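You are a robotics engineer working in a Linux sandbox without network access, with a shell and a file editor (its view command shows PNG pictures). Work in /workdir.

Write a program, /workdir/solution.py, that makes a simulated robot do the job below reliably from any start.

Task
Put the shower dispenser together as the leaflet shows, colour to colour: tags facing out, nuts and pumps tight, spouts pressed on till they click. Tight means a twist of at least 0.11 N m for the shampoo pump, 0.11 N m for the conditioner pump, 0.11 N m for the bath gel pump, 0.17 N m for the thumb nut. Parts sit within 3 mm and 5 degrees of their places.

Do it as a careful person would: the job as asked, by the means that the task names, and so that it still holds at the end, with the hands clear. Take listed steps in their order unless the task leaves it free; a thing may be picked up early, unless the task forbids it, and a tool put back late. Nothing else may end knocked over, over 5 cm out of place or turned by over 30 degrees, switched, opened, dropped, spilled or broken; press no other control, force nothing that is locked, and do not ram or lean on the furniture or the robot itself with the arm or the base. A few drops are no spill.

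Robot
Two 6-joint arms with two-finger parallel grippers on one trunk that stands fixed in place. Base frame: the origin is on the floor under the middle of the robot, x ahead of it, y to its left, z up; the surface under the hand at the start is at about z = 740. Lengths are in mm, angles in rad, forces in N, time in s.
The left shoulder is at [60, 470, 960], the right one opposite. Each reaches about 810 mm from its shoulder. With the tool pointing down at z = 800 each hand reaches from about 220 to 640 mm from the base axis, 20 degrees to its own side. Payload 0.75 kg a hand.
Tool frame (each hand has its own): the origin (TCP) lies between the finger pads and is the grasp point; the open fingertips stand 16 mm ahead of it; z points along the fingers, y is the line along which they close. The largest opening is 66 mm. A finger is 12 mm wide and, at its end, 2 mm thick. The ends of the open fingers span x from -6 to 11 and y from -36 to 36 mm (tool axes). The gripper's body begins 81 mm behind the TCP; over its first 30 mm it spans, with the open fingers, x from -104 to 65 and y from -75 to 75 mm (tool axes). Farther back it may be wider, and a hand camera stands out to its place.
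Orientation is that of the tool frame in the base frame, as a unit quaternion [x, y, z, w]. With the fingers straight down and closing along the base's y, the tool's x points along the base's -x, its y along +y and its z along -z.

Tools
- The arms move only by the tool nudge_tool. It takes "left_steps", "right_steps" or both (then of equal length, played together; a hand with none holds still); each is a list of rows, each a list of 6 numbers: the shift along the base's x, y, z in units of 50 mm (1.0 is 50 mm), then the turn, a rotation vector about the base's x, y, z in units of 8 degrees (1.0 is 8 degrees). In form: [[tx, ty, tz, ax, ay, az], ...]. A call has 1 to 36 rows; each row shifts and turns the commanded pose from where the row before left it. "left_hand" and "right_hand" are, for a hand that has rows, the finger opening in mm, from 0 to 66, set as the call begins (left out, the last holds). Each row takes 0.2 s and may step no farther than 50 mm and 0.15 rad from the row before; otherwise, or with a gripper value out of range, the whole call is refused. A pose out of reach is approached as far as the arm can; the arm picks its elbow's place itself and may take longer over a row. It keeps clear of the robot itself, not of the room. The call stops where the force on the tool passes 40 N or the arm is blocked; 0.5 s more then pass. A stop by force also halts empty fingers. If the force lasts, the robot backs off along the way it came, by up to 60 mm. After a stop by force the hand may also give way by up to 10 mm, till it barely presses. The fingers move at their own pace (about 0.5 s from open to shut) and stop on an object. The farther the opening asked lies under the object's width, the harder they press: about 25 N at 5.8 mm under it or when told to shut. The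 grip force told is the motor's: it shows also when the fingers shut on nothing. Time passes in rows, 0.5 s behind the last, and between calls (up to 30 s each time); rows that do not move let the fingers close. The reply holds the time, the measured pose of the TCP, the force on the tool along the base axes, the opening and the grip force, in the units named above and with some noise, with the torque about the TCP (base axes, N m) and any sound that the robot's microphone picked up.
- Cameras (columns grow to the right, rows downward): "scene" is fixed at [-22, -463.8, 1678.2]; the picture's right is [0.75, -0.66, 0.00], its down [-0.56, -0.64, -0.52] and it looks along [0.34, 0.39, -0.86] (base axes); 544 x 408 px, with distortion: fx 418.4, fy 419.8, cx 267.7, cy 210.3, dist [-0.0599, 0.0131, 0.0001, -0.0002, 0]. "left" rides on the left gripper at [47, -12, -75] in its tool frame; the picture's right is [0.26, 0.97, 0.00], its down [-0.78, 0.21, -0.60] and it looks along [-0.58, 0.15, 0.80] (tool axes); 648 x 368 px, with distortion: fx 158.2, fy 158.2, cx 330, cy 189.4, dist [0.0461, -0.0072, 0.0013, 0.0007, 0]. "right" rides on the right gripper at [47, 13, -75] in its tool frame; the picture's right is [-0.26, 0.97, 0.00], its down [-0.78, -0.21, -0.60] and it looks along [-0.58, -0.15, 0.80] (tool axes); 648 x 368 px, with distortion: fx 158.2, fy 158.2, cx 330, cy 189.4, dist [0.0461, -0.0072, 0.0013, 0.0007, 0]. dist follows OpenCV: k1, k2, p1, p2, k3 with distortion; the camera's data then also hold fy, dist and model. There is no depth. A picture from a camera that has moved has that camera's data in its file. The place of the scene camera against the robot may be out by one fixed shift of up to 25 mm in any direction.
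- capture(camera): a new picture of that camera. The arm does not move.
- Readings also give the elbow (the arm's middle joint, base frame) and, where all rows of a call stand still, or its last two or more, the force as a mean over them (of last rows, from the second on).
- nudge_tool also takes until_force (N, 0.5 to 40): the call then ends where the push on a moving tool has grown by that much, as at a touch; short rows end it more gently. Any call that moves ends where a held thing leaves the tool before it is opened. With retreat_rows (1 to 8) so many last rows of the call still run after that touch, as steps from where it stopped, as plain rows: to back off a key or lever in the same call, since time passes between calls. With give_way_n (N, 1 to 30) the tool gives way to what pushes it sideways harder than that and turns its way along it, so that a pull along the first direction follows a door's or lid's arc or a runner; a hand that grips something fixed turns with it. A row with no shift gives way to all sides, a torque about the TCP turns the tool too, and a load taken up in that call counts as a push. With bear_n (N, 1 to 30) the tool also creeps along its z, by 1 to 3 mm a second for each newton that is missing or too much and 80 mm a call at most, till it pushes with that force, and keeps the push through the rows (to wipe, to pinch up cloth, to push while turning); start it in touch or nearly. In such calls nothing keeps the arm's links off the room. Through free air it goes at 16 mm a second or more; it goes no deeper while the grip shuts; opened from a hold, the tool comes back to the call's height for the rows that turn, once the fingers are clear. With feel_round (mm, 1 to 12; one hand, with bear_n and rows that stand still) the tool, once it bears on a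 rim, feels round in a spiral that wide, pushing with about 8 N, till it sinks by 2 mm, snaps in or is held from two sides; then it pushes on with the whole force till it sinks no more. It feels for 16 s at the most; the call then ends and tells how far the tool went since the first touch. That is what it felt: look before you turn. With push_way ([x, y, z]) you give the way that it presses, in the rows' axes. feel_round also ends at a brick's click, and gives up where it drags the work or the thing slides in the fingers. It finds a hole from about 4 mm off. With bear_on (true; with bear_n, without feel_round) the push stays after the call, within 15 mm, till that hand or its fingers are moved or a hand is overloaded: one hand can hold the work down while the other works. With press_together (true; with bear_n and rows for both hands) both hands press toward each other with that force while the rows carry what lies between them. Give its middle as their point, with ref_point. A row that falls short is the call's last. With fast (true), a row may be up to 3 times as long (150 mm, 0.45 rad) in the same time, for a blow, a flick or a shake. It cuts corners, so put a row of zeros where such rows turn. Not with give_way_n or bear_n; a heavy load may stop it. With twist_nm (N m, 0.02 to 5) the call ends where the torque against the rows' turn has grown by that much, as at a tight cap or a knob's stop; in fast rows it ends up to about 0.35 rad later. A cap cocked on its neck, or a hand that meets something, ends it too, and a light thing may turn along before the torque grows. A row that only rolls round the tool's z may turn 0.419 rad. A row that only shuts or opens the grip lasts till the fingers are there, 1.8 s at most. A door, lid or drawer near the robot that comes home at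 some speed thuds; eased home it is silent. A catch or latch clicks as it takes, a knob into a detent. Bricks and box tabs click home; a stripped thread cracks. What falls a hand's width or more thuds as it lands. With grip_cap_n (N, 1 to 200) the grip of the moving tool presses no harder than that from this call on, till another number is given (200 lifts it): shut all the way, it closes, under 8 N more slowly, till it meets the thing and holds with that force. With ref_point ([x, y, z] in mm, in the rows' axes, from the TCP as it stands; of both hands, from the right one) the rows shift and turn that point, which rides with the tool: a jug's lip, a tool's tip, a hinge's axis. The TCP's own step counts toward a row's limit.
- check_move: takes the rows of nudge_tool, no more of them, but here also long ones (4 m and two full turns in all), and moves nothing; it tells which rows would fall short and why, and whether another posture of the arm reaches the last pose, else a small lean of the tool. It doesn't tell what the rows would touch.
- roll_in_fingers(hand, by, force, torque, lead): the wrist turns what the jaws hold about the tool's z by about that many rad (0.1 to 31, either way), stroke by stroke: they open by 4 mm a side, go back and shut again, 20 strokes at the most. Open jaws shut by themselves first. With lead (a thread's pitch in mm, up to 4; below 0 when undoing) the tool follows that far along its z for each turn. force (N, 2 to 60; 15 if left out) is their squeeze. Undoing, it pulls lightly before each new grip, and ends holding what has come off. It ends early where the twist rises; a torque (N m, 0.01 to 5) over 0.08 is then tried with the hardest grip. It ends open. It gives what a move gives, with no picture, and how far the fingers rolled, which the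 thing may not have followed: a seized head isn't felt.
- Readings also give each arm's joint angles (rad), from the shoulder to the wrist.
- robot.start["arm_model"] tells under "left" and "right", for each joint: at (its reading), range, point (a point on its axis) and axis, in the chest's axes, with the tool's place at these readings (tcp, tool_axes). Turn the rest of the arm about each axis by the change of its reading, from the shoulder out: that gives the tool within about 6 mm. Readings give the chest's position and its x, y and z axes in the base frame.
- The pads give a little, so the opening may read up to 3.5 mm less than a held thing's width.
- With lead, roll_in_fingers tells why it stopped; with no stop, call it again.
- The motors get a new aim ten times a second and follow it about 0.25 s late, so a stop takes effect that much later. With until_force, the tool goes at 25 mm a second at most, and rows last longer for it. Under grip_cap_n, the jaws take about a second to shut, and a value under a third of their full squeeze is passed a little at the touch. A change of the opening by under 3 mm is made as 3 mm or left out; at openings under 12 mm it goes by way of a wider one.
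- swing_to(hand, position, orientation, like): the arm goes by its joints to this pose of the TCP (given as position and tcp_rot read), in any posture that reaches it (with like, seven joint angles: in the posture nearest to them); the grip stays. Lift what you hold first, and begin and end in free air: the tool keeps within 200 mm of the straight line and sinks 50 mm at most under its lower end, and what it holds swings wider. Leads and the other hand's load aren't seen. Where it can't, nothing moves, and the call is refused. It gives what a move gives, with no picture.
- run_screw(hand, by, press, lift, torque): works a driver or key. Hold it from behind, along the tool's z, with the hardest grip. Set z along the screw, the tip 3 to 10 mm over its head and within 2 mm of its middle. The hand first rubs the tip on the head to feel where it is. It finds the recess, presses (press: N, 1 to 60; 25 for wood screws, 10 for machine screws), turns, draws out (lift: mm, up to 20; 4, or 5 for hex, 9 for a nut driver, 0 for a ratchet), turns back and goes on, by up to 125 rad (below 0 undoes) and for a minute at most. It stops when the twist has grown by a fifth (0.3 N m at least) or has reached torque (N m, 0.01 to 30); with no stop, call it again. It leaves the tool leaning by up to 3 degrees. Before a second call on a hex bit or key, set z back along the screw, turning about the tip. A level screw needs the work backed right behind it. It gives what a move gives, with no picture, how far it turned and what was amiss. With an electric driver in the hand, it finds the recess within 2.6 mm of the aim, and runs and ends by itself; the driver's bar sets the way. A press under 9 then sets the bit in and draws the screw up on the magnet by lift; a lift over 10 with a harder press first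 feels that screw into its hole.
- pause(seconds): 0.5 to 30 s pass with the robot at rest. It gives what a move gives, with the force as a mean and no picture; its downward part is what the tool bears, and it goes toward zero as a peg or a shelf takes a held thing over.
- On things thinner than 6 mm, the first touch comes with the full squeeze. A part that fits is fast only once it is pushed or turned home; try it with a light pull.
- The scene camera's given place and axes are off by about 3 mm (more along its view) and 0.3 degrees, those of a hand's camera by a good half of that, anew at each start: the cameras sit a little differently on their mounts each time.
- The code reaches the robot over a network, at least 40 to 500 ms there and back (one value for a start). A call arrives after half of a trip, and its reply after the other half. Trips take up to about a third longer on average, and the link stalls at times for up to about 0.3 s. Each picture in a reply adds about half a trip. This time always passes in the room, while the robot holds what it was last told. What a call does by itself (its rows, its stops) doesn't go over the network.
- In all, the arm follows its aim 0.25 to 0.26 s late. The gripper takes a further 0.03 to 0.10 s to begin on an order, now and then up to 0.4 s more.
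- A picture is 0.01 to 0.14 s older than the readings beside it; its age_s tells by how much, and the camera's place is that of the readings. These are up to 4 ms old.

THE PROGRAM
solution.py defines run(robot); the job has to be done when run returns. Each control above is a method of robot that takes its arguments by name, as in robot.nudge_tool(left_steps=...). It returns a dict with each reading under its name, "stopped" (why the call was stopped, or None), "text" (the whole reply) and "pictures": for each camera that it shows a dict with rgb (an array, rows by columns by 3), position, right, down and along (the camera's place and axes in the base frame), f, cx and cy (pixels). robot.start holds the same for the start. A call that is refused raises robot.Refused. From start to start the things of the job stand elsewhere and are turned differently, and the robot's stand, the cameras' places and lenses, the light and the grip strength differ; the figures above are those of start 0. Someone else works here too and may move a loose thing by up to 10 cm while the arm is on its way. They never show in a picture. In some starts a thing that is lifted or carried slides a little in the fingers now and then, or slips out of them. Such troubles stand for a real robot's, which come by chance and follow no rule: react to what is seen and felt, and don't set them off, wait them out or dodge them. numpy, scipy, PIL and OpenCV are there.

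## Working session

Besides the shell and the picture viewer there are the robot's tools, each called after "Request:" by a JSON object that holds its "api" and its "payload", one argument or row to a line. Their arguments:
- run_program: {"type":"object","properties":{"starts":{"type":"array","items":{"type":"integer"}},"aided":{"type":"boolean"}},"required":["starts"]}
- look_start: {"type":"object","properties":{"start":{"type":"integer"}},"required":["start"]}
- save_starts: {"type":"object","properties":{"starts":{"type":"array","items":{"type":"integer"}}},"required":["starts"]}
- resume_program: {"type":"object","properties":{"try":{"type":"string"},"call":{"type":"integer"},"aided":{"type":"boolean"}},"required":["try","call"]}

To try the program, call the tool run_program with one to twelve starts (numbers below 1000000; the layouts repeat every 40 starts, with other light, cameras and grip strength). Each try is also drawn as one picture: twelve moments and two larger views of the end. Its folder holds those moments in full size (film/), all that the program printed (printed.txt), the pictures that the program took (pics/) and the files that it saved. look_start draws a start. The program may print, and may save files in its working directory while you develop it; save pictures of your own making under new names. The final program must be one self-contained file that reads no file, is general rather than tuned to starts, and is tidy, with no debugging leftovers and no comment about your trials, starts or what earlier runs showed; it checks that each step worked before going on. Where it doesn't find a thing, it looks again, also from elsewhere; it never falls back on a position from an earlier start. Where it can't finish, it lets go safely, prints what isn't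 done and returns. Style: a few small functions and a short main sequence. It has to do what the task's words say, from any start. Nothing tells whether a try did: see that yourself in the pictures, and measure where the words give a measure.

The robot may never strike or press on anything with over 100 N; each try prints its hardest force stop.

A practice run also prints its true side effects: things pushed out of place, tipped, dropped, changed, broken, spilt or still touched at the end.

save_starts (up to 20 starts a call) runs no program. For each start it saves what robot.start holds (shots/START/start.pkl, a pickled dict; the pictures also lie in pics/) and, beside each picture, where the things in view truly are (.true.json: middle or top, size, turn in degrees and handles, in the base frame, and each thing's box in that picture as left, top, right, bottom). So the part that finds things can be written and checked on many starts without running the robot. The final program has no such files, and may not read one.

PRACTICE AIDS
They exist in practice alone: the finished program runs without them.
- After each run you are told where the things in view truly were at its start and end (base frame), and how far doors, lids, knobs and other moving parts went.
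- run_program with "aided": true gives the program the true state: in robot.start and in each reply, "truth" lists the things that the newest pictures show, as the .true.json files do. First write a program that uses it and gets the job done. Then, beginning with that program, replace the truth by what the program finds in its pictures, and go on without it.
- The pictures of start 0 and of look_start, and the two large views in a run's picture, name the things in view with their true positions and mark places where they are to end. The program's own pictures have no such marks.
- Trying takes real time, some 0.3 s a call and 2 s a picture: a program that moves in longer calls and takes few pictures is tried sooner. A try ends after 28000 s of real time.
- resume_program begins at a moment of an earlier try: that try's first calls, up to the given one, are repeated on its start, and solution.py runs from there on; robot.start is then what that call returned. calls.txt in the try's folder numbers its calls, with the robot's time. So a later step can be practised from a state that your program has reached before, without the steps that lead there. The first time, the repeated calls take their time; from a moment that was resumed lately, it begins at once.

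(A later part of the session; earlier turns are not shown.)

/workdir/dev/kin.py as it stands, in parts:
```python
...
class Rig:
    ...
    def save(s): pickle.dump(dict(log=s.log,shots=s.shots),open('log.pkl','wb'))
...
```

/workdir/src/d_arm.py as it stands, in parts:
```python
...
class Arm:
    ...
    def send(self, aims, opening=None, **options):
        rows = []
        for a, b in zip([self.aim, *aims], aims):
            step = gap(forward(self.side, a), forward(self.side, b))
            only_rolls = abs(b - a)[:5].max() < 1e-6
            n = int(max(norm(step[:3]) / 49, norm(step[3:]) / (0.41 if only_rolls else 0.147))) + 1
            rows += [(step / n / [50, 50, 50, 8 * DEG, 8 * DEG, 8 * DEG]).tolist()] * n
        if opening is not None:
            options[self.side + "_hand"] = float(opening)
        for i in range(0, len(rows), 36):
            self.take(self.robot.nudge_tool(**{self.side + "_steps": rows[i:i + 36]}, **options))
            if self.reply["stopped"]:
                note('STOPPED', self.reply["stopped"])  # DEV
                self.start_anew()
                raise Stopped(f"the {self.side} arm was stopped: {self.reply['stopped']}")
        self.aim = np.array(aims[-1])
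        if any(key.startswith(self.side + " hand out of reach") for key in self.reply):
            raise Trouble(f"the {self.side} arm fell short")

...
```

View /tmp/m283.png

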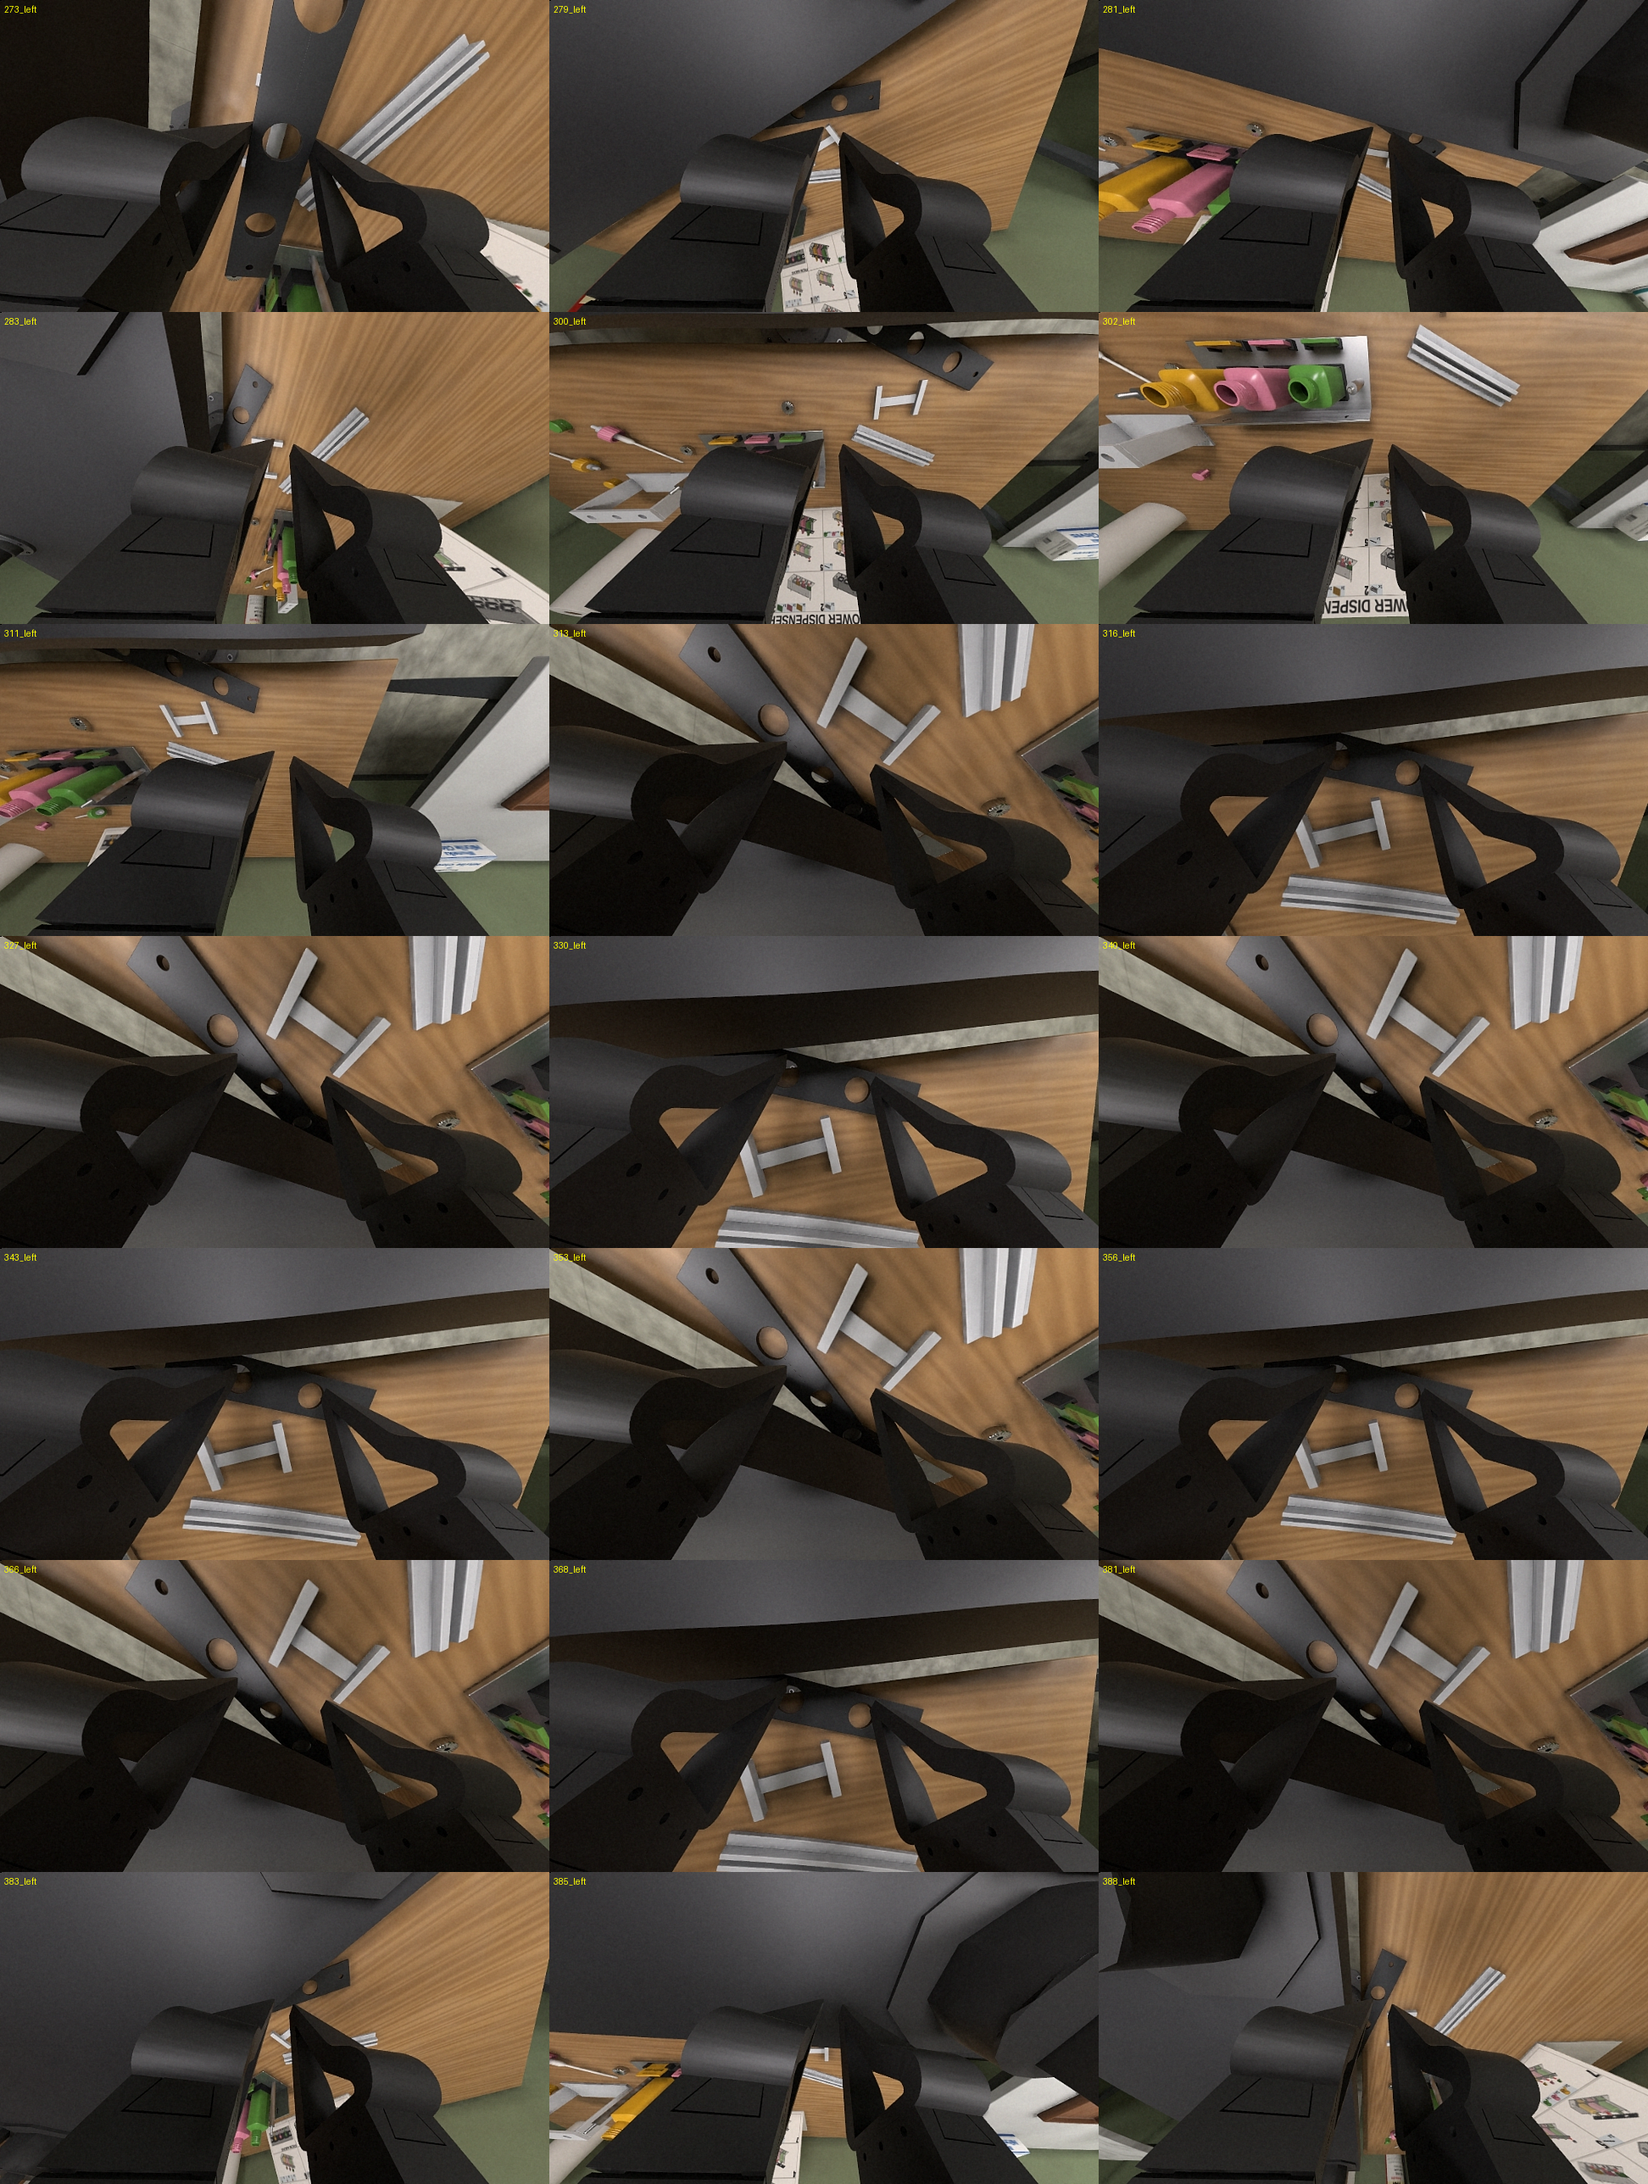

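```bash
cd /workdir; sed -n 100,720p src/g_job.py
```

```text
                tag.pose = pose if printed else pose @ turn(2, np.pi)
                return


def study_grip(bench, arm, turned=0.07):
    """Measure how the held thing sits in the fingers, in which a spout may have turned by that angle; gives the picture."""
    picture, thing, hand = arm.look(), arm.held, inv(bench.calibration.mount(arm))
    old = arm.in_hand  # DEV
    if isinstance(thing, (Nut, Spout)):
        spread = [2, 0.4, 0.7, 0.03, 0] if isinstance(thing, Nut) else [2, 0.4, 2, 0.15, turned]
        arm.in_hand = fit_by_contrast(picture, hand, thing.model, arm.in_hand, spread)
    else:
        arm.in_hand = fit_by_edges((picture, hand, bench.view(picture)[2]), thing, arm.in_hand)
    note('in hand', thing.name, six_of(inv(PADS) @ arm.in_hand @ inv(old) @ PADS) / UNITS)  # DEV
    picture.screens.append((thing.model, hand @ arm.in_hand))
    return picture


def tag_shown(tag, picture, frame, screens):
    """Whether a view, not edge on, shows a tag's colour ending where it should, and print on its front alone."""
    pose = frame @ tag.pose
    side, (inside, outside) = unit(inv(pose)[:3, 3])[1], colour_across(picture, tag.model, pose, screens, 2.5)
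    ends = (inside > 0.4 * np.percentile(inside, 80)) & (inside > 1.6 * outside + 10)
    printed = ink(picture, pose @ turn(2, np.pi * (side > 0)), 14, 22) > INK
    note('seat', tag.name, ends.mean(), len(ends), side, printed)  # DEV
    return abs(side) > 0.3 and ends.mean() > 0.7 and printed == (side < 0)


def seat_shown(bench, picture, part):
    """How surely a picture shows a part where it has been put: 0, 1 or 2."""
    watch_holder(bench, picture)
    view, spread = bench.view(picture, part), np.array([1.5, 1.5, 1, 0.02, 0.02, 0.04]) * (1 + part.thread / 6)
    if isinstance(part, Tag):
        return 2 * tag_shown(part, *view)
    fit = max((Fit([view], part.model, shift(z=z) @ part.pose, spread) for z in {0, part.thread}), key=Fit.worth)
    miss = six_of(inv(part.pose) @ part.turned_like(fit.pose, part.pose))
    note('seat', part.name, fit.share, fit.count, miss / UNITS, compare(bench, part, part.pose))  # DEV
    near = norm(miss[:3]) < 4.5 + 1.3 * part.thread and norm(miss[3:]) < (6 + part.thread) * DEG
    return near * sum(fit.share > part.faint + more for more in (0, 0.15))


def check_seat(bench, part):
    """Make sure by one clear picture or two faint ones that a part sits where it has been put."""
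    point, back, sure = apply(part.pose, part.model.points[0]), bench.holder.pose[:3, 1], 0
    close = (picture for normal in (-back, UP, back) for picture in look_at(bench, point, normal))
    for picture in chain([arm.look() for arm in bench.arms if not arm.parked], close):
        sure += seat_shown(bench, picture, part)
        if sure > 1:
            return
    part.lose()
    raise Trouble(f"the {part.name} does not sit right")


def spout_angle(bench, spout):
    """By what angle a seated spout is turned from the front, as far as that can be seen."""
    for picture in look_at(bench, apply(spout.pose, spout.model.centre), UP):
        check_holder(bench, picture)
        goal = bench.calibration.holder() @ spout.place
        return gap(goal, fit_by_contrast(picture, bench.view(picture)[1], spout.model, goal, [1.5, 1.5, 0.7, 0, 0.15]))[5]
    return 0.0


def tipped(degrees):
    return shift(z=7) @ turn(0, degrees * DEG) @ shift(z=-7)


def tag_lean(bench, tag):
    """Which way a seated tag leans in its clip, as far as that can be seen: 1 for forward, -1 for back, else 0."""
    for picture in look_at(bench, apply(tag.pose, (0, -10, 33)), UP):
        check_holder(bench, picture)
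        _, frame, screens = bench.view(picture, tag)
        steps = [np.subtract(*colour_across(picture, tag.model, frame @ tag.pose @ tipped(lean), screens, 1.2)).mean() for lean in (-9, -2, 4)]
        note('lean', tag.name, np.round(steps), compare(bench, tag, tag.pose))  # DEV
        return np.argmax([steps[0], 1.15 * steps[1] + 3, steps[2]]) - 1
    return 0


# ---------------------------------------------------------------- handling


def above(hold):
    return hold.arm.joints(shift(*hold.way) @ hold.pose @ hold.grip)


def choose(bench, thing, plan):
    """The first of the ways to move a thing, as plan(room, holds) gives them, for which the arm finds its routes."""
    room = bench.room(thing)
    holds = [Hold(0, arm, inv(arm.in_hand), arm.opening + 1.5) for arm in bench.arms if arm.held is thing]
    options = list(plan(room, holds or list(takes(room, fresh_holds(bench.arms, thing), thing, thing.pose))))
    for tries, put in product((0, 400), options):
        arm, start = put.arm, put.arm.q if holds else above(put.then)
        if route(room, arm, start, above(put), put.width, thing, inv(put.grip), tries):
            if holds or route(bench.room(), arm, arm.q, start, min(66, put.width + WIDE), tries=tries):
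                note('chose', thing.name, arm.side, put.cost, put.width, put.pose[:3, 3], leaning(put.pose @ put.grip) / 1.2 / DEG, tries)  # DEV
                return put
    raise OutOfReach(f"no hand can move the {thing.name}")


def approach(bench, thing, plan):
    """Bring a hand over a thing till a close picture shows it there; gives how to take it and where to put it."""
    for _ in range(5):
        if thing.pose is None:
            search(bench, thing)
        if isinstance(thing, Tag):
            read_tag(bench, thing)
        elif take_cost(bench.arms, bench.room(thing).poses, thing) > AWKWARD:
            for picture in look_at(bench, apply(thing.pose, thing.model.centre), UP):
                locate(bench, picture, thing)
        if thing.pose is None:
            continue
        lay_bare(bench, thing)
        put = choose(bench, thing, plan)
        thing.tried += (put,)
        travel(bench, put.arm, above(put.then), min(66, put.width + WIDE))
        locate(bench, put.arm.look(), thing)
        for hold in takes(bench.room(thing), [put.then], thing, thing.pose) if thing.pose is not None else ():
            if norm(gap(hold.pose @ hold.grip, put.then.pose @ put.grip) * [1, 1, 1, 50, 50, 50]) < 12:
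                return hold, put
        watch_stand(bench, put.then.pose)
    raise Trouble(f"the {thing.name} does not stay where it is seen")


def grasp(hold, flat=False):
    """Come down and shut the fingers; on a flat thing, only once they touch what it lies on."""
    arm, tool = hold.arm, hold.pose @ hold.grip
    arm.go(shift(*hold.way * 0.7) @ tool)
    arm.go(shift(*unit(hold.way) * 3) @ tool, 15)
    arm.settle(tool, 1.0)
    if flat:
        sink(arm, tool, -5)
    arm.jaws(0)
    note('grasp', hold.width, arm.opening, arm.grip, six_of(inv(tool) @ arm.tool()) / UNITS)  # DEV
    if not max(0.8, hold.width - 4.5) < arm.opening < hold.width + 3:
        raise Trouble("the fingers did not shut as they should")


def pick_up(bench, thing, hold):
    arm = hold.arm
    grasp(hold, thing.top(thing.pose) - thing.bottom(thing.pose) < 8 and thing.top(thing.pose) < TABLE + 15)
    x, _, z = (inv(arm.tool()) @ hold.pose @ hold.grip)[:3, 3]
    arm.hold(thing, shift(x, 0, z) @ inv(hold.grip))
    thing.pose = None
    arm.go(shift(*hold.way) @ hold.pose @ hold.grip, 12)
    study_grip(bench, arm, 0.15)


def height_over(arm, tool):
    return (arm.tool() @ PADS - tool @ PADS)[2, 3]


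def sink(arm, tool, floor, push=2):
    """Lower the held part step by step, till it is down to a height over a pose or sinks no more; gives its height."""
    before, height = np.inf, height_over(arm, tool)
    while floor < height < before - 1:
        arm.go(shift(z=height - 3) @ tool, 3, push)
        before, height = height, height_over(arm, tool)
    note('sink', gap(tool, arm.tool()) / UNITS)  # DEV
    return height


def gauge(arm, tool, ledge):
    """Touch the stud with the nut off its middle; gives the tool pose that this shows to be right.

    A nut that touches much too soon has slid away from the camera, which a picture hardly shows.
    """
    beside = shift(*6 * tool[:2, 1]) @ tool
    arm.go(shift(z=ledge + 9) @ beside, 15)
    arm.settle(shift(z=ledge + 8) @ beside)
    arm.go(shift(z=ledge + 2) @ beside, 3, 0)
    early = sink(arm, beside, ledge - 9) - ledge
    if early > 2.5:
        early = sink(arm, beside, ledge - 9, 5) - ledge
    if abs(early) > 8:
        raise Trouble(f"the {arm.held.name} does not meet its stud")
    arm.go(shift(z=ledge + early + 7) @ beside, 5)
    sight = unit((tool @ arm.in_hand - tool @ arm.mount)[:3, 3])
    return shift(*sight[:2] * max(0, early - 1.5) / min(sight[2], -0.7), early) @ tool


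def pass_ledge(arm, tool, ledge):
    """Lower the held part into an opening, feeling round for it if the part catches."""
    part, floor = arm.held, 0.74 * ledge * (ledge > 30)
    arm.go(shift(z=ledge + 6) @ tool, 15)
    arm.settle(shift(z=ledge + 5.5) @ tool, 0.7)
    arm.go(shift(z=ledge - 2) @ tool, 3, 0)
    height, drift = sink(arm, tool, floor - 5), np.zeros(2)
    for size, rock in ((0.7, 0), (1, 0.7), (1.3, 2.5), (0.7, 1.5), (1.7, 0), (0, 0)):
        if not -4 < height < ledge + 15:
            break
        if height < floor + part.proud and (floor or norm(gap(tool, arm.tool())[:2]) < 7):
            return
        if size:
            drift = np.clip(drift + gap(tool, arm.tool())[:2] / 2, -3.5, 3.5)
            arm.rake(shift(*-drift, height - 0.5) @ tool, size * part.feel, rock / part.model.corners[:, 0].max())
            dropped = height_over(arm, tool) < height - 1.5
            note('raked', size, gap(tool, arm.tool()) / UNITS)  # DEV
            height = sink(arm, shift(*gap(tool, arm.tool())[:2] if dropped else -drift) @ tool, floor - 5)
    if isinstance(part, Nut) and height <= -4:
        part.upside_down = True
    if not (isinstance(part, Pump) and -4 < height < ledge + 7 < 20):
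        raise Trouble(f"the {part.name} does not go in")


def press_home(bench, arm, goal):
    """Turn a spout to the front and press till it clicks; from then on it must not be twisted, or its pump comes loose."""
    for _ in range(3):
        pose = arm.tool() @ arm.in_hand
        angle = gap(pose, goal)[5]
        note('yaw', angle / DEG, compare(bench, arm.held, pose))  # DEV
        if abs(angle) < 1.2 * DEG:
            break
        arm.go(pose @ turn(2, angle) @ inv(arm.in_hand), 5, 1.5)
        study_grip(bench, arm, 0.02)
    tool = shift(z=-2) @ arm.tool()
    for push in (9, 13, 17, 22, 28):
        if "snap" not in arm.sounds:
            arm.follow(arm.path([tool] * 2), -push * UP)
            note('press', push, gap(tool, arm.tool()) / UNITS, arm.reply[arm.side + '_wrist_force'], arm.sounds)  # DEV
    arm.follow([arm.q], -3 * UP)
    if "snap" not in arm.sounds:
        raise Trouble(f"the {arm.held.name} does not click")


def release(arm):
    thing, rise = arm.held, way_up(arm.held, arm.tool() @ arm.in_hand, inv(arm.in_hand))
    thing.pose = arm.tool() @ arm.in_hand
    arm.hold(None)
    arm.jaws(min(66, arm.opening + 1.5 + NARROW))
    arm.go(shift(*rise) @ arm.tool(), 15)


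def put_in(bench, arm, goal):
    """Put the held part on the holder and let go of it once it is down."""
    part, seat = arm.held, inv(bench.calibration.holder()) @ goal
    travel(bench, arm, arm.joints(shift(*way_up(part, goal, inv(arm.in_hand), part.ledges)) @ goal @ inv(arm.in_hand)))
    check_holder(bench, study_grip(bench, arm))
    note('hover', compare(bench, part, arm.tool() @ arm.in_hand))  # DEV
    goal, arm.sounds = bench.calibration.holder() @ seat, ""
    arm.tries += 1
    for ledge in part.ledges:
        tool = goal @ inv(arm.in_hand)
        pass_ledge(arm, gauge(arm, tool, ledge) if isinstance(part, Nut) else tool, ledge)
        study_grip(bench, arm, 0.035)
        note('passed', tilt_of(arm.tool() @ arm.in_hand) / DEG, compare(bench, part, arm.tool() @ arm.in_hand))  # DEV
        if tilt_of(arm.tool() @ arm.in_hand) > 16 * DEG:
            raise Trouble(f"the {part.name} has tipped over in the fingers")
    if isinstance(part, Spout):
        press_home(bench, arm, goal)
    part.seat, part.turned = seat, 0.0
    release(arm)
    note('placed', compare(bench, part, bench.calibration.holder() @ seat))  # DEV


def put_down(bench, arm, spot):
    """Set the held thing down on the table."""
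    tool = shift(z=-SET_DOWN) @ spot @ inv(arm.in_hand)
    travel(bench, arm, arm.joints(shift(*way_up(arm.held, spot, inv(arm.in_hand))) @ tool))
    arm.go(shift(z=7) @ tool, 15)
    arm.go(shift(z=-2) @ tool, 3, 2)
    note('set down', gap(tool, arm.tool()) / UNITS)  # DEV
    release(arm)


def adjust(bench, part, change):
    """Take hold of a seated part again, if a hand can, and move it a little in its own frame."""
    for hold in islice(takes(bench.room(part), usual_holds(bench.arms, part), part, part.pose), 1):
        arm = hold.arm
        travel(bench, arm, above(hold), hold.width + WIDE)
        grasp(hold)
        arm.go(part.pose @ change @ inv(part.pose) @ arm.tool(), 5, 1)
        arm.jaws(hold.width + NARROW)
        arm.go(shift(*hold.way) @ arm.tool(), 15)


def point_spout(bench, spout):
    """Turn a spout that has ended askew to the front. Against its pump's thread only the play of the refill may be used."""
    angle = spout_angle(bench, spout)
    note('spout angle', angle / DEG, compare(bench, spout, spout.pose))  # DEV
    if abs(angle) > 4.2 * DEG:
        adjust(bench, spout, turn(2, np.clip(-0.65 * angle, -7 * DEG, 3.5 * DEG)))
        note('spout angle', spout_angle(bench, spout) / DEG, compare(bench, spout, spout.pose))  # DEV


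def right_tags(bench):
    """Stand a tag upright again if the work has shaken it into leaning in its clip."""
    for tag in bench.steps[0]:
        for _ in range(3):
            if not (lean := tag.done and tag_lean(bench, tag)):
                break
            adjust(bench, tag, tipped(-4 * lean))


def stroke(arm, axis, grip, first, last, part, slowly):
    """Grip a part anew and turn it, fast while it is far from the thread's end; tells whether the twist stopped it."""
    arm.swing(axis, grip, arm.angle_round(axis, grip, first, last), first, 0.4)
    arm.settle(axis @ turn(2, first) @ grip, 1.8)
    arm.jaws(0)
    if abs(arm.opening + 1 - part.hold[1]) > 3.5:
        part.missed += 1
        if part.missed % 2 == 0:
            part.lose()
        raise Moved(f"the {part.name} is not between the fingers")
    span, step = (0.9, 0.04) if slowly else (first - last, 0.4) if part.turned + first - last < part.whole_turn() - 1.2 else (5, 0.14)
    try:
        arm.swing(shift(z=-1.5) @ axis, grip, first, max(last, first - span), step, twist_nm=part.twists[slowly])
    except Stopped:
        if "torque" not in arm.reply["stopped"]:
            raise
    turned, tight = first - arm.angle_round(axis, grip, first, last), bool(arm.reply["stopped"])
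    note('stroke', turned, tight, arm.opening, gap(axis @ turn(2, first - turned) @ grip, arm.tool())[:5] / UNITS[:5], arm.reply[arm.side + '_moment'], arm.sounds)  # DEV
    part.turned += max(turned, 0.1)
    arm.jaws(part.hold[1] + NARROW)
    return tight


def screw_tight(bench, part):
    """Run a part down its thread till the twist grows, then tighten it slowly."""
    worth, *choice = best_stroke(bench.room(part), bench.arms, part, bench.calibration.holder() @ part.place)
    if not worth:
        raise OutOfReach(f"no hand can turn the {part.name}")
    arm, grip, first, last = choice
    note('screw', arm.side, leaning(grip) / 1.2 / DEG, first - last)  # DEV
    travel(bench, arm, arm.joints(shift(z=40) @ bench.calibration.holder() @ part.place @ turn(2, first) @ grip), part.hold[1] + NARROW)
    check_holder(bench, arm.look())
    arm.go(shift(z=part.thread) @ bench.calibration.holder() @ part.place @ turn(2, first) @ grip, 12)
    strokes = stops = 0
    while stops < 2 or stops < 5 and part.turned < part.whole_turn() - 2:
        part.seat = shift(z=0.6 * part.thread * max(0, 1 - part.turned / part.whole_turn())) @ part.place
        tight = stroke(arm, bench.calibration.holder() @ part.seat, grip, first, last, part, stops > 0)
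        strokes, stops = strokes + 1, (stops + 1) * tight
        if part.turned > 1.3 * part.whole_turn() + 8:
            part.turned = 0.0
            if isinstance(part, Nut):
                part.seat, part.upside_down = None, True
            raise Trouble(f"the {part.name} does not get tight")
        if strokes % 3 == 0:
            check_holder(bench, arm.look(), 1.5)
    note('screwed', part.turned / 2 / np.pi, compare(bench, part, bench.calibration.holder() @ part.place))  # DEV
    part.seat = part.place
    arm.go(shift(z=45) @ arm.tool(), 15)


def fetch(bench, part, plan):
    """Get a part into a hand; gives where to put it."""
    if any(arm.held is part for arm in bench.arms):
        return choose(bench, part, plan)
    hold, put = approach(bench, part, plan)
    pick_up(bench, part, hold)
    return put


def turn_over(bench, nut):
    """Stand a nut that is upside down on its rim, from where it can be taken the right way up."""
    def plan(room, holds):
        onward = [hold._replace(grip=nut.flip @ hold.grip) for hold in usual_holds(bench.arms, nut)]
        return set_downs(room, [hold for hold in holds if hold.grip[2, 2] > -0.72], nut, onward, rests=[nut.on_rim])

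    move_aside(bench, nut)
    put = fetch(bench, nut, plan)
    put_down(bench, put.arm, put.pose)
    nut.pose, nut.upside_down = nut.pose @ nut.flip, False


def bring(bench, part):
    """Take a part to its place on the holder: by way of the table if it is far, or would not go in as it is held."""
    def goal():
        return bench.calibration.holder() @ part.place @ shift(z=part.thread)

    if isinstance(part, Nut) and part.upside_down:
        turn_over(bench, part)
    elif any(arm.held is part and arm.tries > (not isinstance(part, Nut)) for arm in bench.arms):
        with suppress(OutOfReach):
            move_aside(bench, part)
    for _ in range(4):
        put = fetch(bench, part, lambda room, holds: transfers(room, bench.arms, holds, part, goal()))
        if norm(gap(put.pose, goal())[:3]) < 1:
            return put_in(bench, put.arm, put.pose)
        put_down(bench, put.arm, put.pose)
    raise Trouble(f"the {part.name} cannot be brought to its place")


# ---------------------------------------------------------------- making room


def move_aside(bench, part, way=()):
    """Put a part where it is easy to take and not in the holder's way."""
    def plan(room, holds):
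        later = Room(room.poses + [(Dispenser, pose) for pose in (bench.holder.pose, *way[::-3])], room.edge)
        return set_downs(later, holds, part, usual_holds(bench.arms, part))

    put = fetch(bench, part, plan)
    put_down(bench, put.arm, put.pose)


def drag(bench, thing, hold, way):
    """Slide the holder or the pump stand over the table, pulling as hard as it takes."""
    arm, pull = hold.arm, np.zeros(3)
    note('drag', thing.name, arm.side, hold.grip[:3, 3], gap(way[0], way[-1]) / UNITS)  # DEV
    travel(bench, arm, above(hold), min(66, hold.width + WIDE))
    if thing is bench.holder:
        check_holder(bench, arm.look())
    grasp(hold)
    for pose in way[1:] + way[-1:] * 4:
        if norm(gap(arm.tool(), way[-1] @ hold.grip)[:2]) > 4:
            arm.follow(arm.path(line(arm.tool(), pose @ hold.grip, 6)), pull)
            pull += 0.12 * gap(arm.tool(), pose @ hold.grip)[:3] * [1, 1, 0]
            pull *= min(1, 14 / norm(pull))
            note('pull', pull, gap(arm.tool(), pose @ hold.grip) / UNITS)  # DEV
    arm.relax()
    arm.hold(thing, inv(hold.grip))
    release(arm)
    if thing is bench.holder:
        bench.calibration.loosen_holder(0, thing.pose)
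        find_holder_again(bench)


def pull_holder(bench, hold, way):
    for part in in_the_way(bench.loose_parts(), way):
        move_aside(bench, part, way)
    drag(bench, bench.holder, hold, way)


def blockers(bench, part):
    """The things that have to make way before a part can be taken."""
    others = sorted(bench.known(part), key=lambda thing: (isinstance(thing, (Holder, PumpStand)), norm(gap(thing.pose, part.pose)[:2])))[::-1]
    if take_cost(bench.arms, bench.room(part).poses, part) < AWKWARD:
        return []
    movable = [thing for thing in others if isinstance(thing, PumpStand) or thing in bench.loose_parts() or (thing,) == bench.built()]
    stay, found = [(thing, thing.pose) for thing in others if thing not in movable], []
    limit = max(AWKWARD, take_cost(bench.arms, stay, part) + 6)
    for thing in movable:
        if norm(gap(thing.pose, part.pose)[:2]) > 300 or take_cost(bench.arms, [*stay, (thing, thing.pose)], part) < limit:
            stay.append((thing, thing.pose))
        else:
            found.append(thing)
    return found[::-1]


def clear_away(bench, thing, part):
    """Move a thing that keeps the hands from a part."""
    if thing is bench.stand:
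        for _, hold, way in stand_shifts(bench.room(), bench.arms, thing, part)[:1]:
            drag(bench, thing, hold, way)
    elif thing is bench.holder:
        fixed = [(other, other.pose) for other in bench.known() if isinstance(other, Fixture)]
        options = islice(pulls(bench.room(), bench.arms, thing, bench.loose_parts()), 40)
        options = [(cost + take_cost(bench.arms, [*fixed, (thing, way[-1])], part), hold, way) for cost, hold, way in options if not in_the_way([part], way)]
        for _, hold, way in sorted(options, key=itemgetter(0))[:1]:
            pull_holder(bench, hold, way)
    else:
        move_aside(bench, thing)


def lay_bare(bench, part):
    """Move away whatever keeps the hands from a part, as far as that can be done."""
    bench.waiting.append(part)
    for thing in blockers(bench, part):
        note('blocked', part.name, 'by', thing.name)  # DEV
        if thing not in bench.waiting:
            with suppress(OutOfReach):
                clear_away(bench, thing, part)
    bench.waiting.pop()


def draw_near(bench, parts):
    """Draw the holder to where the places of some parts are within easy reach."""
    for _ in range(4):
        best = next(pulls(bench.room(), bench.arms, bench.holder, parts), [np.inf])
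        note('remoteness', remoteness(bench.holder.pose, parts), best[0])  # DEV
        if best[0] > remoteness(bench.holder.pose, parts):
            return
        pull_holder(bench, *best[1:])


def make_room(bench):
    """Draw the holder within easy reach, and fetch the parts that lie on it or that it would hide once it is full."""
    if bench.built() != (bench.holder,): return  # DEV
    draw_near(bench, bench.loose_parts())
    for part in bench.loose_parts():
        later = [(thing, thing.pose) for thing in bench.known() if isinstance(thing, Fixture) and not isinstance(thing, PumpStand)]
        hidden = isinstance(part, (Nut, Pump, Spout)) and take_cost(bench.arms, [*later, (Dispenser, bench.holder.pose)], part) > AWKWARD
        if hidden or in_the_way([part], [bench.holder.pose]):
            note('early', part.name, hidden)  # DEV
            with suppress(OutOfReach):
                move_aside(bench, part)


def put_stand_back(bench):
    stand, first = bench.stand, bench.stand.first_pose
    if first is not None and norm(gap(stand.pose, first)[:2]) > 38:
        near = [pose for pose in line(stand.pose, first, 8) if norm(gap(pose, first)[:2]) < 36]
        for hold, way in slides(bench.room(), bench.arms, stand, near[::-1]):
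            return drag(bench, stand, hold, way)
        raise OutOfReach("no hand can put the pump stand back")


# ---------------------------------------------------------------- the job


def back_off(bench):
    """After a trouble: note what has left the fingers, and take the working hand out, upward or along the fingers."""
    for arm in bench.arms:
        if not arm.parked:
            if arm.held is not None and ("left the tool" in str(arm.reply["stopped"]) or arm.opening < max(0.8, arm.held_width - 8)):
                arm.held.last_seen = arm.tool() @ arm.in_hand
                arm.hold(None)
            if arm.held is None:
                arm.jaws(min(66, arm.opening + NARROW))
            room, tool = bench.room(), arm.tool()
            rise = (45 if arm.held is None else max(arm.held.ledges) + 25) - max(0, tool[2, 3] - TABLE - 150)
            paths = [arm.path([shift(*way * k) @ tool for k in np.arange(0, max(1, rise), 8)]) for way in (UP, 0.2 * UP - tool[:3, 2])]
            free = [min(room.clearance(arm, q, arm.opening) for q in path[len(path) // 2:]) for path in paths]
            arm.follow(paths[int(free[0] < min(2, free[1]))])


def recover(bench, part=None):
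    """After a trouble, get back to where work on a part can begin anew."""
    knocks = [arm.tool() for arm in bench.arms if isinstance(bench.trouble, Stopped) and not arm.parked and arm.held is None]
    bench.waiting.clear()
    back_off(bench)
    if isinstance(bench.trouble, Moved):
        find_holder_again(bench)
    for spot in knocks:
        watch_stand(bench, spot)
    for other in chain(*bench.steps):
        if other.pose is None and other.last_seen is not None and other not in (part, *(arm.held for arm in bench.arms)):
            look_round(bench, other, other.last_seen)
    for arm in bench.arms:
        if arm.held not in (None, part):
            move_aside(bench, arm.held)
    if isinstance(bench.trouble, OutOfReach) and part in bench.known():
        with suppress(OutOfReach):
            draw_near(bench, [part])
    if isinstance(bench.trouble, OutOfReach) and part in bench.loose_parts():
        for other in [other for other in bench.loose_parts() if other is not part and abs(other.pose[1, 3]) < 180][:2]:
            with suppress(OutOfReach):
                move_aside(bench, other)
        part.lose()
    bench.trouble = None


def persist(bench, work, *what, attempts=10):
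    """Do a piece of work, and after a trouble try it again from where things stand."""
    for _ in range(attempts):
        try:
            if bench.trouble:
                recover(bench, *what)
            return work(bench, *what)
        except (Trouble, ValueError, bench.robot.Refused) as trouble:
            note('TROUBLE', trouble, '' if isinstance(trouble, Trouble) else __import__('traceback').format_exc())  # DEV
            bench.trouble = trouble
            checkpoint(bench, None)  # DEV
    raise Trouble(bench.trouble)


def install(bench, part):
    if part.seat is None:
        bring(bench, part)
    if isinstance(part, Spout):
        point_spout(bench, part)
    elif not isinstance(part, Nut):
        check_seat(bench, part)
    if part.thread:
        screw_tight(bench, part)
    part.done = True


def next_part(bench, step):
    """Of a step's parts that are left, one that lies free and belongs farthest from the hand on its side."""
    def urgency(part):
        if part.pose is None:
            return 0
        shoulder = SHOULDER["left" if part.pose[1, 3] > 0 else "right"]
        return norm((bench.holder.pose @ part.place)[:3, 3] - shoulder) - 200 * covered(bench.room(part).poses, part)
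    return max((part for part in step if not part.done), key=urgency, default=None)


def assemble(bench):
    checkpoint(bench, bench.holder)  # DEV
    with suppress(Trouble):
        for part in chain(*bench.steps):
            if part.pose is None:
                persist(bench, search, part, attempts=2)
    with suppress(Trouble):
        persist(bench, make_room)
    for step in bench.steps:
        while part := next_part(bench, step):
            checkpoint(bench, part)  # DEV
            persist(bench, install, part)
    checkpoint(bench, bench.holder)  # DEV


def run(robot):
    bench = Bench(robot)
    try:
        persist(bench, get_bearings, attempts=4)
        assemble(bench)
    except Trouble as trouble:
        print(f"Stopped: {trouble}. Not done:", ", ".join(part.name for part in chain(*bench.steps) if not part.done))
    for tidy_up in (right_tags, put_stand_back, park):
        try:
            persist(bench, tidy_up)
        except Trouble as trouble:
            print(f"Not tidied up: {trouble}.")
```

```bash
cd /workdir; ls runs/059_start286/pics | grep png | tail -70 | tr '\n' ' '; echo; tail -190 runs/059_start286/calls.txt | sed 's/nudge_tool/n/; s/capture/C/; s/ s / /' | tr '\n' ';'
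```

```text
342_right.png 344_right.png 366_right.png 372_left.png 388_left.png 403_left.png 418_right.png 425_right.png 427_right.png 442_right.png 447_right.png 464_right.png 481_right.png 498_right.png 501_right.png 520_right.png 528_right.png 530_right.png 543_right.png 553_right.png 560_right.png 563_right.png 566_left.png 568_left.png 584_left.png 598_left.png 608_right.png 617_right.png 620_right.png 632_right.png 641_right.png 652_right.png 655_right.png 657_right.png 673_right.png 680_right.png 687_right.png 690_right.png 702_right.png 710_right.png 722_right.png 726_right.png 728_right.png 731_right.png 745_right.png 753_right.png 760_right.png 762_right.png 776_right.png 784_right.png 787_right.png 793_right.png 795_right.png 804_right.png 812_right.png 821_right.png 830_right.png 832_right.png 841_right.png 850_right.png 859_right.png 873_right.png 875_right.png 883_right.png 885_right.png 895_right.png 902_right.png 905_left.png 907_left.png 910_right.png 
659 1320.2 n;660 1321.8 n;661 1328.9 n;662 1330.3 n;663 1331.7 n;664 1331.9 C;665 1334.7 n;666 1336.6 n;667 1336.9 C;668 1344.5 n;669 1344.8 C;670 1353.6 n;671 1355.0 n;672 1355.3 C;673 1357.4 n;674 1358.3 n;675 1359.7 n;676 1364.0 n;677 1365.2 n;678 1369.1 n;679 1370.5 n;680 1374.9 n;681 1376.1 n;682 1380.0 n;683 1381.4 n;684 1385.2 n;685 1386.7 n;686 1386.9 C;687 1389.3 n;688 1390.5 n;689 1391.9 n;690 1394.8 n;691 1396.1 n;692 1397.9 n;693 1406.9 n;694 1407.2 C;695 1408.5 n;696 1410.0 n;697 1411.1 n;698 1412.5 n;699 1414.3 n;700 1414.6 C;701 1422.0 n;702 1422.3 C;703 1424.8 n;704 1426.0 n;705 1427.1 n;706 1428.3 n;707 1429.4 n;708 1431.1 n;709 1432.5 n;710 1439.8 n;711 1441.2 n;712 1448.3 n;713 1449.7 n;714 1456.8 n;715 1458.2 n;716 1458.5 C;717 1460.2 n;718 1461.5 n;719 1462.8 n;720 1464.0 n;721 1465.2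 n;722 1467.0 n;723 1473.7 n;724 1473.9 C;725 1481.9 n;726 1482.2 C;727 1483.5 n;728 1484.8 n;729 1486.0 n;730 1487.4 n;731 1489.1 n;732 1489.4 C;733 1495.4 n;734 1495.7 C;735 1498.3 n;736 1499.5 n;737 1500.7 n;738 1501.8 n;739 1503.1 n;740 1504.6 n;741 1506.0 n;742 1507.3 n;743 1507.6 C;744 1509.3 n;745 1510.7 n;746 1512.0 n;747 1513.2 n;748 1514.4 n;749 1516.1 n;750 1518.0 n;751 1518.3 C;752 1521.0 n;753 1522.1 n;754 1523.5 n;755 1524.8 n;756 1526.5 n;757 1527.7 n;758 1529.5 n;759 1534.8 n;760 1535.0 C;761 1536.7 n;762 1538.2 n;763 1539.3 n;764 1540.5 n;765 1541.9 n;766 1543.1 n;767 1544.5 n;768 1546.3 n;769 1546.6 C;770 1553.3 n;771 1553.6 C;772 1556.0 n;773 1557.2 n;774 1558.4 n;775 1560.0 n;776 1561.3 n;777 1562.7 n;778 1564.1 n;779 1564.4 C;780 1566.1 n;781 1567.5 n;782 1568.8 n;783 1570.2 n;784 1571.6 n;785 1572.7 n;786 1573.9 n;787 1575.6 n;788 1575.9 C;789 1578.4 n;790 1579.6 n;791 1580.8 n;792 1582.3 n;793 1583.7 n;794 1585.1 n;795 1586.4 n;796 1587.8 n;797 1588.1 C;798 1589.8 n;799 1591.2 n;800 1592.6 n;801 1594.0 n;802 1595.3 n;803 1596.5 n;804 1597.9 n;805 1608.6 n;806 1610.2 n;807 1611.8 n;808 1612.9 n;809 1614.7 n;810 1617.0 n;811 1617.2 C;812 1620.1 n;813 1620.4 C;814 1622.0 n;815 1623.4 n;816 1624.6 n;817 1625.7 n;818 1626.9 n;819 1628.4 n;820 1630.1 n;821 1630.4 C;822 1635.7 n;823 1636.0 C;824 1638.2 n;825 1639.3 n;826 1640.5 n;827 1641.7 n;828 1643.3 n;829 1644.6 n;830 1646.0 n;831 1647.4 n;832 1647.7 C;833 1649.3 n;834 1650.7 n;835 1651.8 n;836 1653.5 n;837 1655.0 n;838 1661.0 n;839 1661.3 C;840 1665.9 n;841 1670.4 n;842 1670.6 C;843 1672.8 n;844 1673.1 C;845 1679.1 n;846 1683.6 n;847 1683.8 C;848 1688.8 n;
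```

```bash
cd /workdir; python3 - <<'E'
from PIL import Image, ImageDraw
n=['787','793','795','804','812','821','830','832','841','850','859','873','875','883','885','895','902','910']
W=Image.new('RGB',(648*3,368*6))
for i,k in enumerate(n):
    im=Image.open(f'runs/059_start286/pics/{k}_right.png').convert('RGB'); ImageDraw.Draw(im).text((5,5),k,fill='yellow'); W.paste(im,(648*(i%3),368*(i//3)))
W.save('/tmp/m286.png')
E
grep -n "class Spout" -A48 src/b_models.py; grep -n "def fit_by_contrast" -A32 src/c_vision.py
```

```text
275:class Spout(Thing):
276-    shape = staticmethod(spout_shape)
277-    solids, ledges = [(0, 0, 0, 0, 0, 20, 12.5), (-3.5, 3.5, -38, 0, 10, 19, 0)], [9.0]
278-    rests = [shift()] + [shift(z=11.7) @ turn(1, way * DEG) @ turn(2, way * DEG / 6) for way in (90, -90)]
279-    grips = grips((0, 0, 11), 24, (90, 270), 88) + grips((0, 0, 11), 24, (50, 70, 110, 130, 230, 250, 290, 310), 56, 0.7)
280-    askew, proud, shy = (-22, -11, 11, 22), 3.5, 8.0
281-
282-
283-class Fixture(Thing):
284-    """Something that is only in the way."""
285-
286-    material, step, alike = "white", 4.0, spins(2)
287-
288-    def shape(self):
289-        return [(self.material, lathe([(r, block[4]), (r, block[5])]) if r else box(*block)) for *block, r in self.solids]
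290-
291-
292-class PumpStand(Fixture):
293-    solids = [(-85, 85, -35, 35, 0, 4, 0), (-85, 85, -20, 20, 116, 120, 0), (-85, -81, -20, 20, 4, 116, 0), (81, 85, -20, 20, 4, 116, 0)]
294-    grips = (sum((grips((x, 0, 117), 40, (0, 180), 48, abs(x) / 50) for x in (-60, 0, 60)), [])
295-             + sum((grips((x, y, 35), 4, (90, 270), 56, 3) for x in (-83, 83) for y in (-8, 8)), []))
296-    first_pose = None
297-
298-
299-class TagStand(Fixture):
300-    material, solids = "steel", [(-110, 110, -20, 20, 0, 5, 0), (-110, 110, -8, 8, 5, 14, 0)]
301-
302-
303-class PlateRest(Fixture):
304-    solids = [(x, x + 10, y0, y1, 0, z, 0) for x in (-45, 35) for y0, y1, z in ((-30, 30, 12), (-30, -24, 20), (24, 30, 20))]
305-
306-
307-class Roll(Fixture):
308-    solids, alike = [(0, 0, 0, 0, 0, 230, 56)], spins(24)
309-
310-
311-class Leaflet(Fixture):
312-    material, alike = "steel", spins(1)
313-    solids = [(-211, 211, z * 0.49 - 2, 195, 0, z + 20, 0) for z in range(0, 261, 19)]
314-
315-    def shape(self):
316-        return [(self.material, apply(turn(0, -26 * DEG), box(-210, 210, 0, 2, 0, 297)))]
317-
318-
319-HOLDER = Model(holder_shape(), 2.5)  # DEV
203:def fit_by_contrast(picture, hand, model, guess, spread):
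204-    """The pose in the hand of a part that is shiny or stands before its own colour.
205-
206-    spread: how far it may have slid along the tool's axes, swung between the pads and turned about itself.
207-    """
208-    def pose(x):
209-        return shift(*x[:3]) @ swung(guess, x[3]) @ turn(2, x[4])
210-    rng, best = np.random.default_rng(0), np.zeros((30, 5))
211-    for step in 0.6 * 0.8 ** np.arange(14):
212-        trials = np.r_[best, np.repeat(best, 12, 0) + step * rng.standard_cauchy((360, 5))]
213-        score = contrast(picture, model, [hand @ pose(x * spread) for x in trials]) - 0.02 * norm(trials, axis=1)
214-        best = trials[np.argsort(-score)[:30]]
215-    return pose(best[0] * spread)
216-
217-
218-def fit_by_edges(view, thing, guess):
219-    """The pose of a part in the hand. It is taken to have slid or swung only if that fits clearly better."""
220-    def sharpness(fit):
221-        return contrast(view[0], thing.model, [view[1] @ fit.pose])[0]
222-
223-    def merit(fit):
224-        change = six_of(inv(PADS) @ fit.pose @ inv(guess) @ PADS)
225-        return fit.worth() - 0.025 * norm(change[:3]) - 0.015 * norm(change[3:]) / thing.swing
226-
227-    fit, down = Fit([view], thing.model, guess, [1.2, 0.3, 0.4, 0.008, 0.008 + thing.swing / 10, 0.015], about=PADS), -guess[:3, 2]
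228-    for good, swing, steps in ((0.7, 0, [0]), (0.9, thing.swing, [-1, 0, 1]), (0.55, thing.swing, [-6, -5, -4, -3, -2, 2, 3, 4, 5, 6])):
229-        if fit.share < good:
230-            guesses = [shift(*slid) @ swung(guess, k * swing) for slid, k in product((0 * down, 4.5 * down, 4.5 * UP), steps)]
231-            spread = [2, 0.3, 0.6, 0.008, 0.008 + swing, 0.015 + swing / 3]
232-            fits = [Fit([view], thing.model, other, spread, (8, 6, 4, 3, 2), PADS) for other in guesses]
233-            fit = max((other for other in fits if merit(other) > merit(fit) + 0.04 and sharpness(other) > sharpness(fit)), key=merit, default=fit)
234-    note('edges', fit.share, fit.count)  # DEV
235-    return thing.turned_like(fit.pose, guess) if fit.share > 0.45 else guess
```

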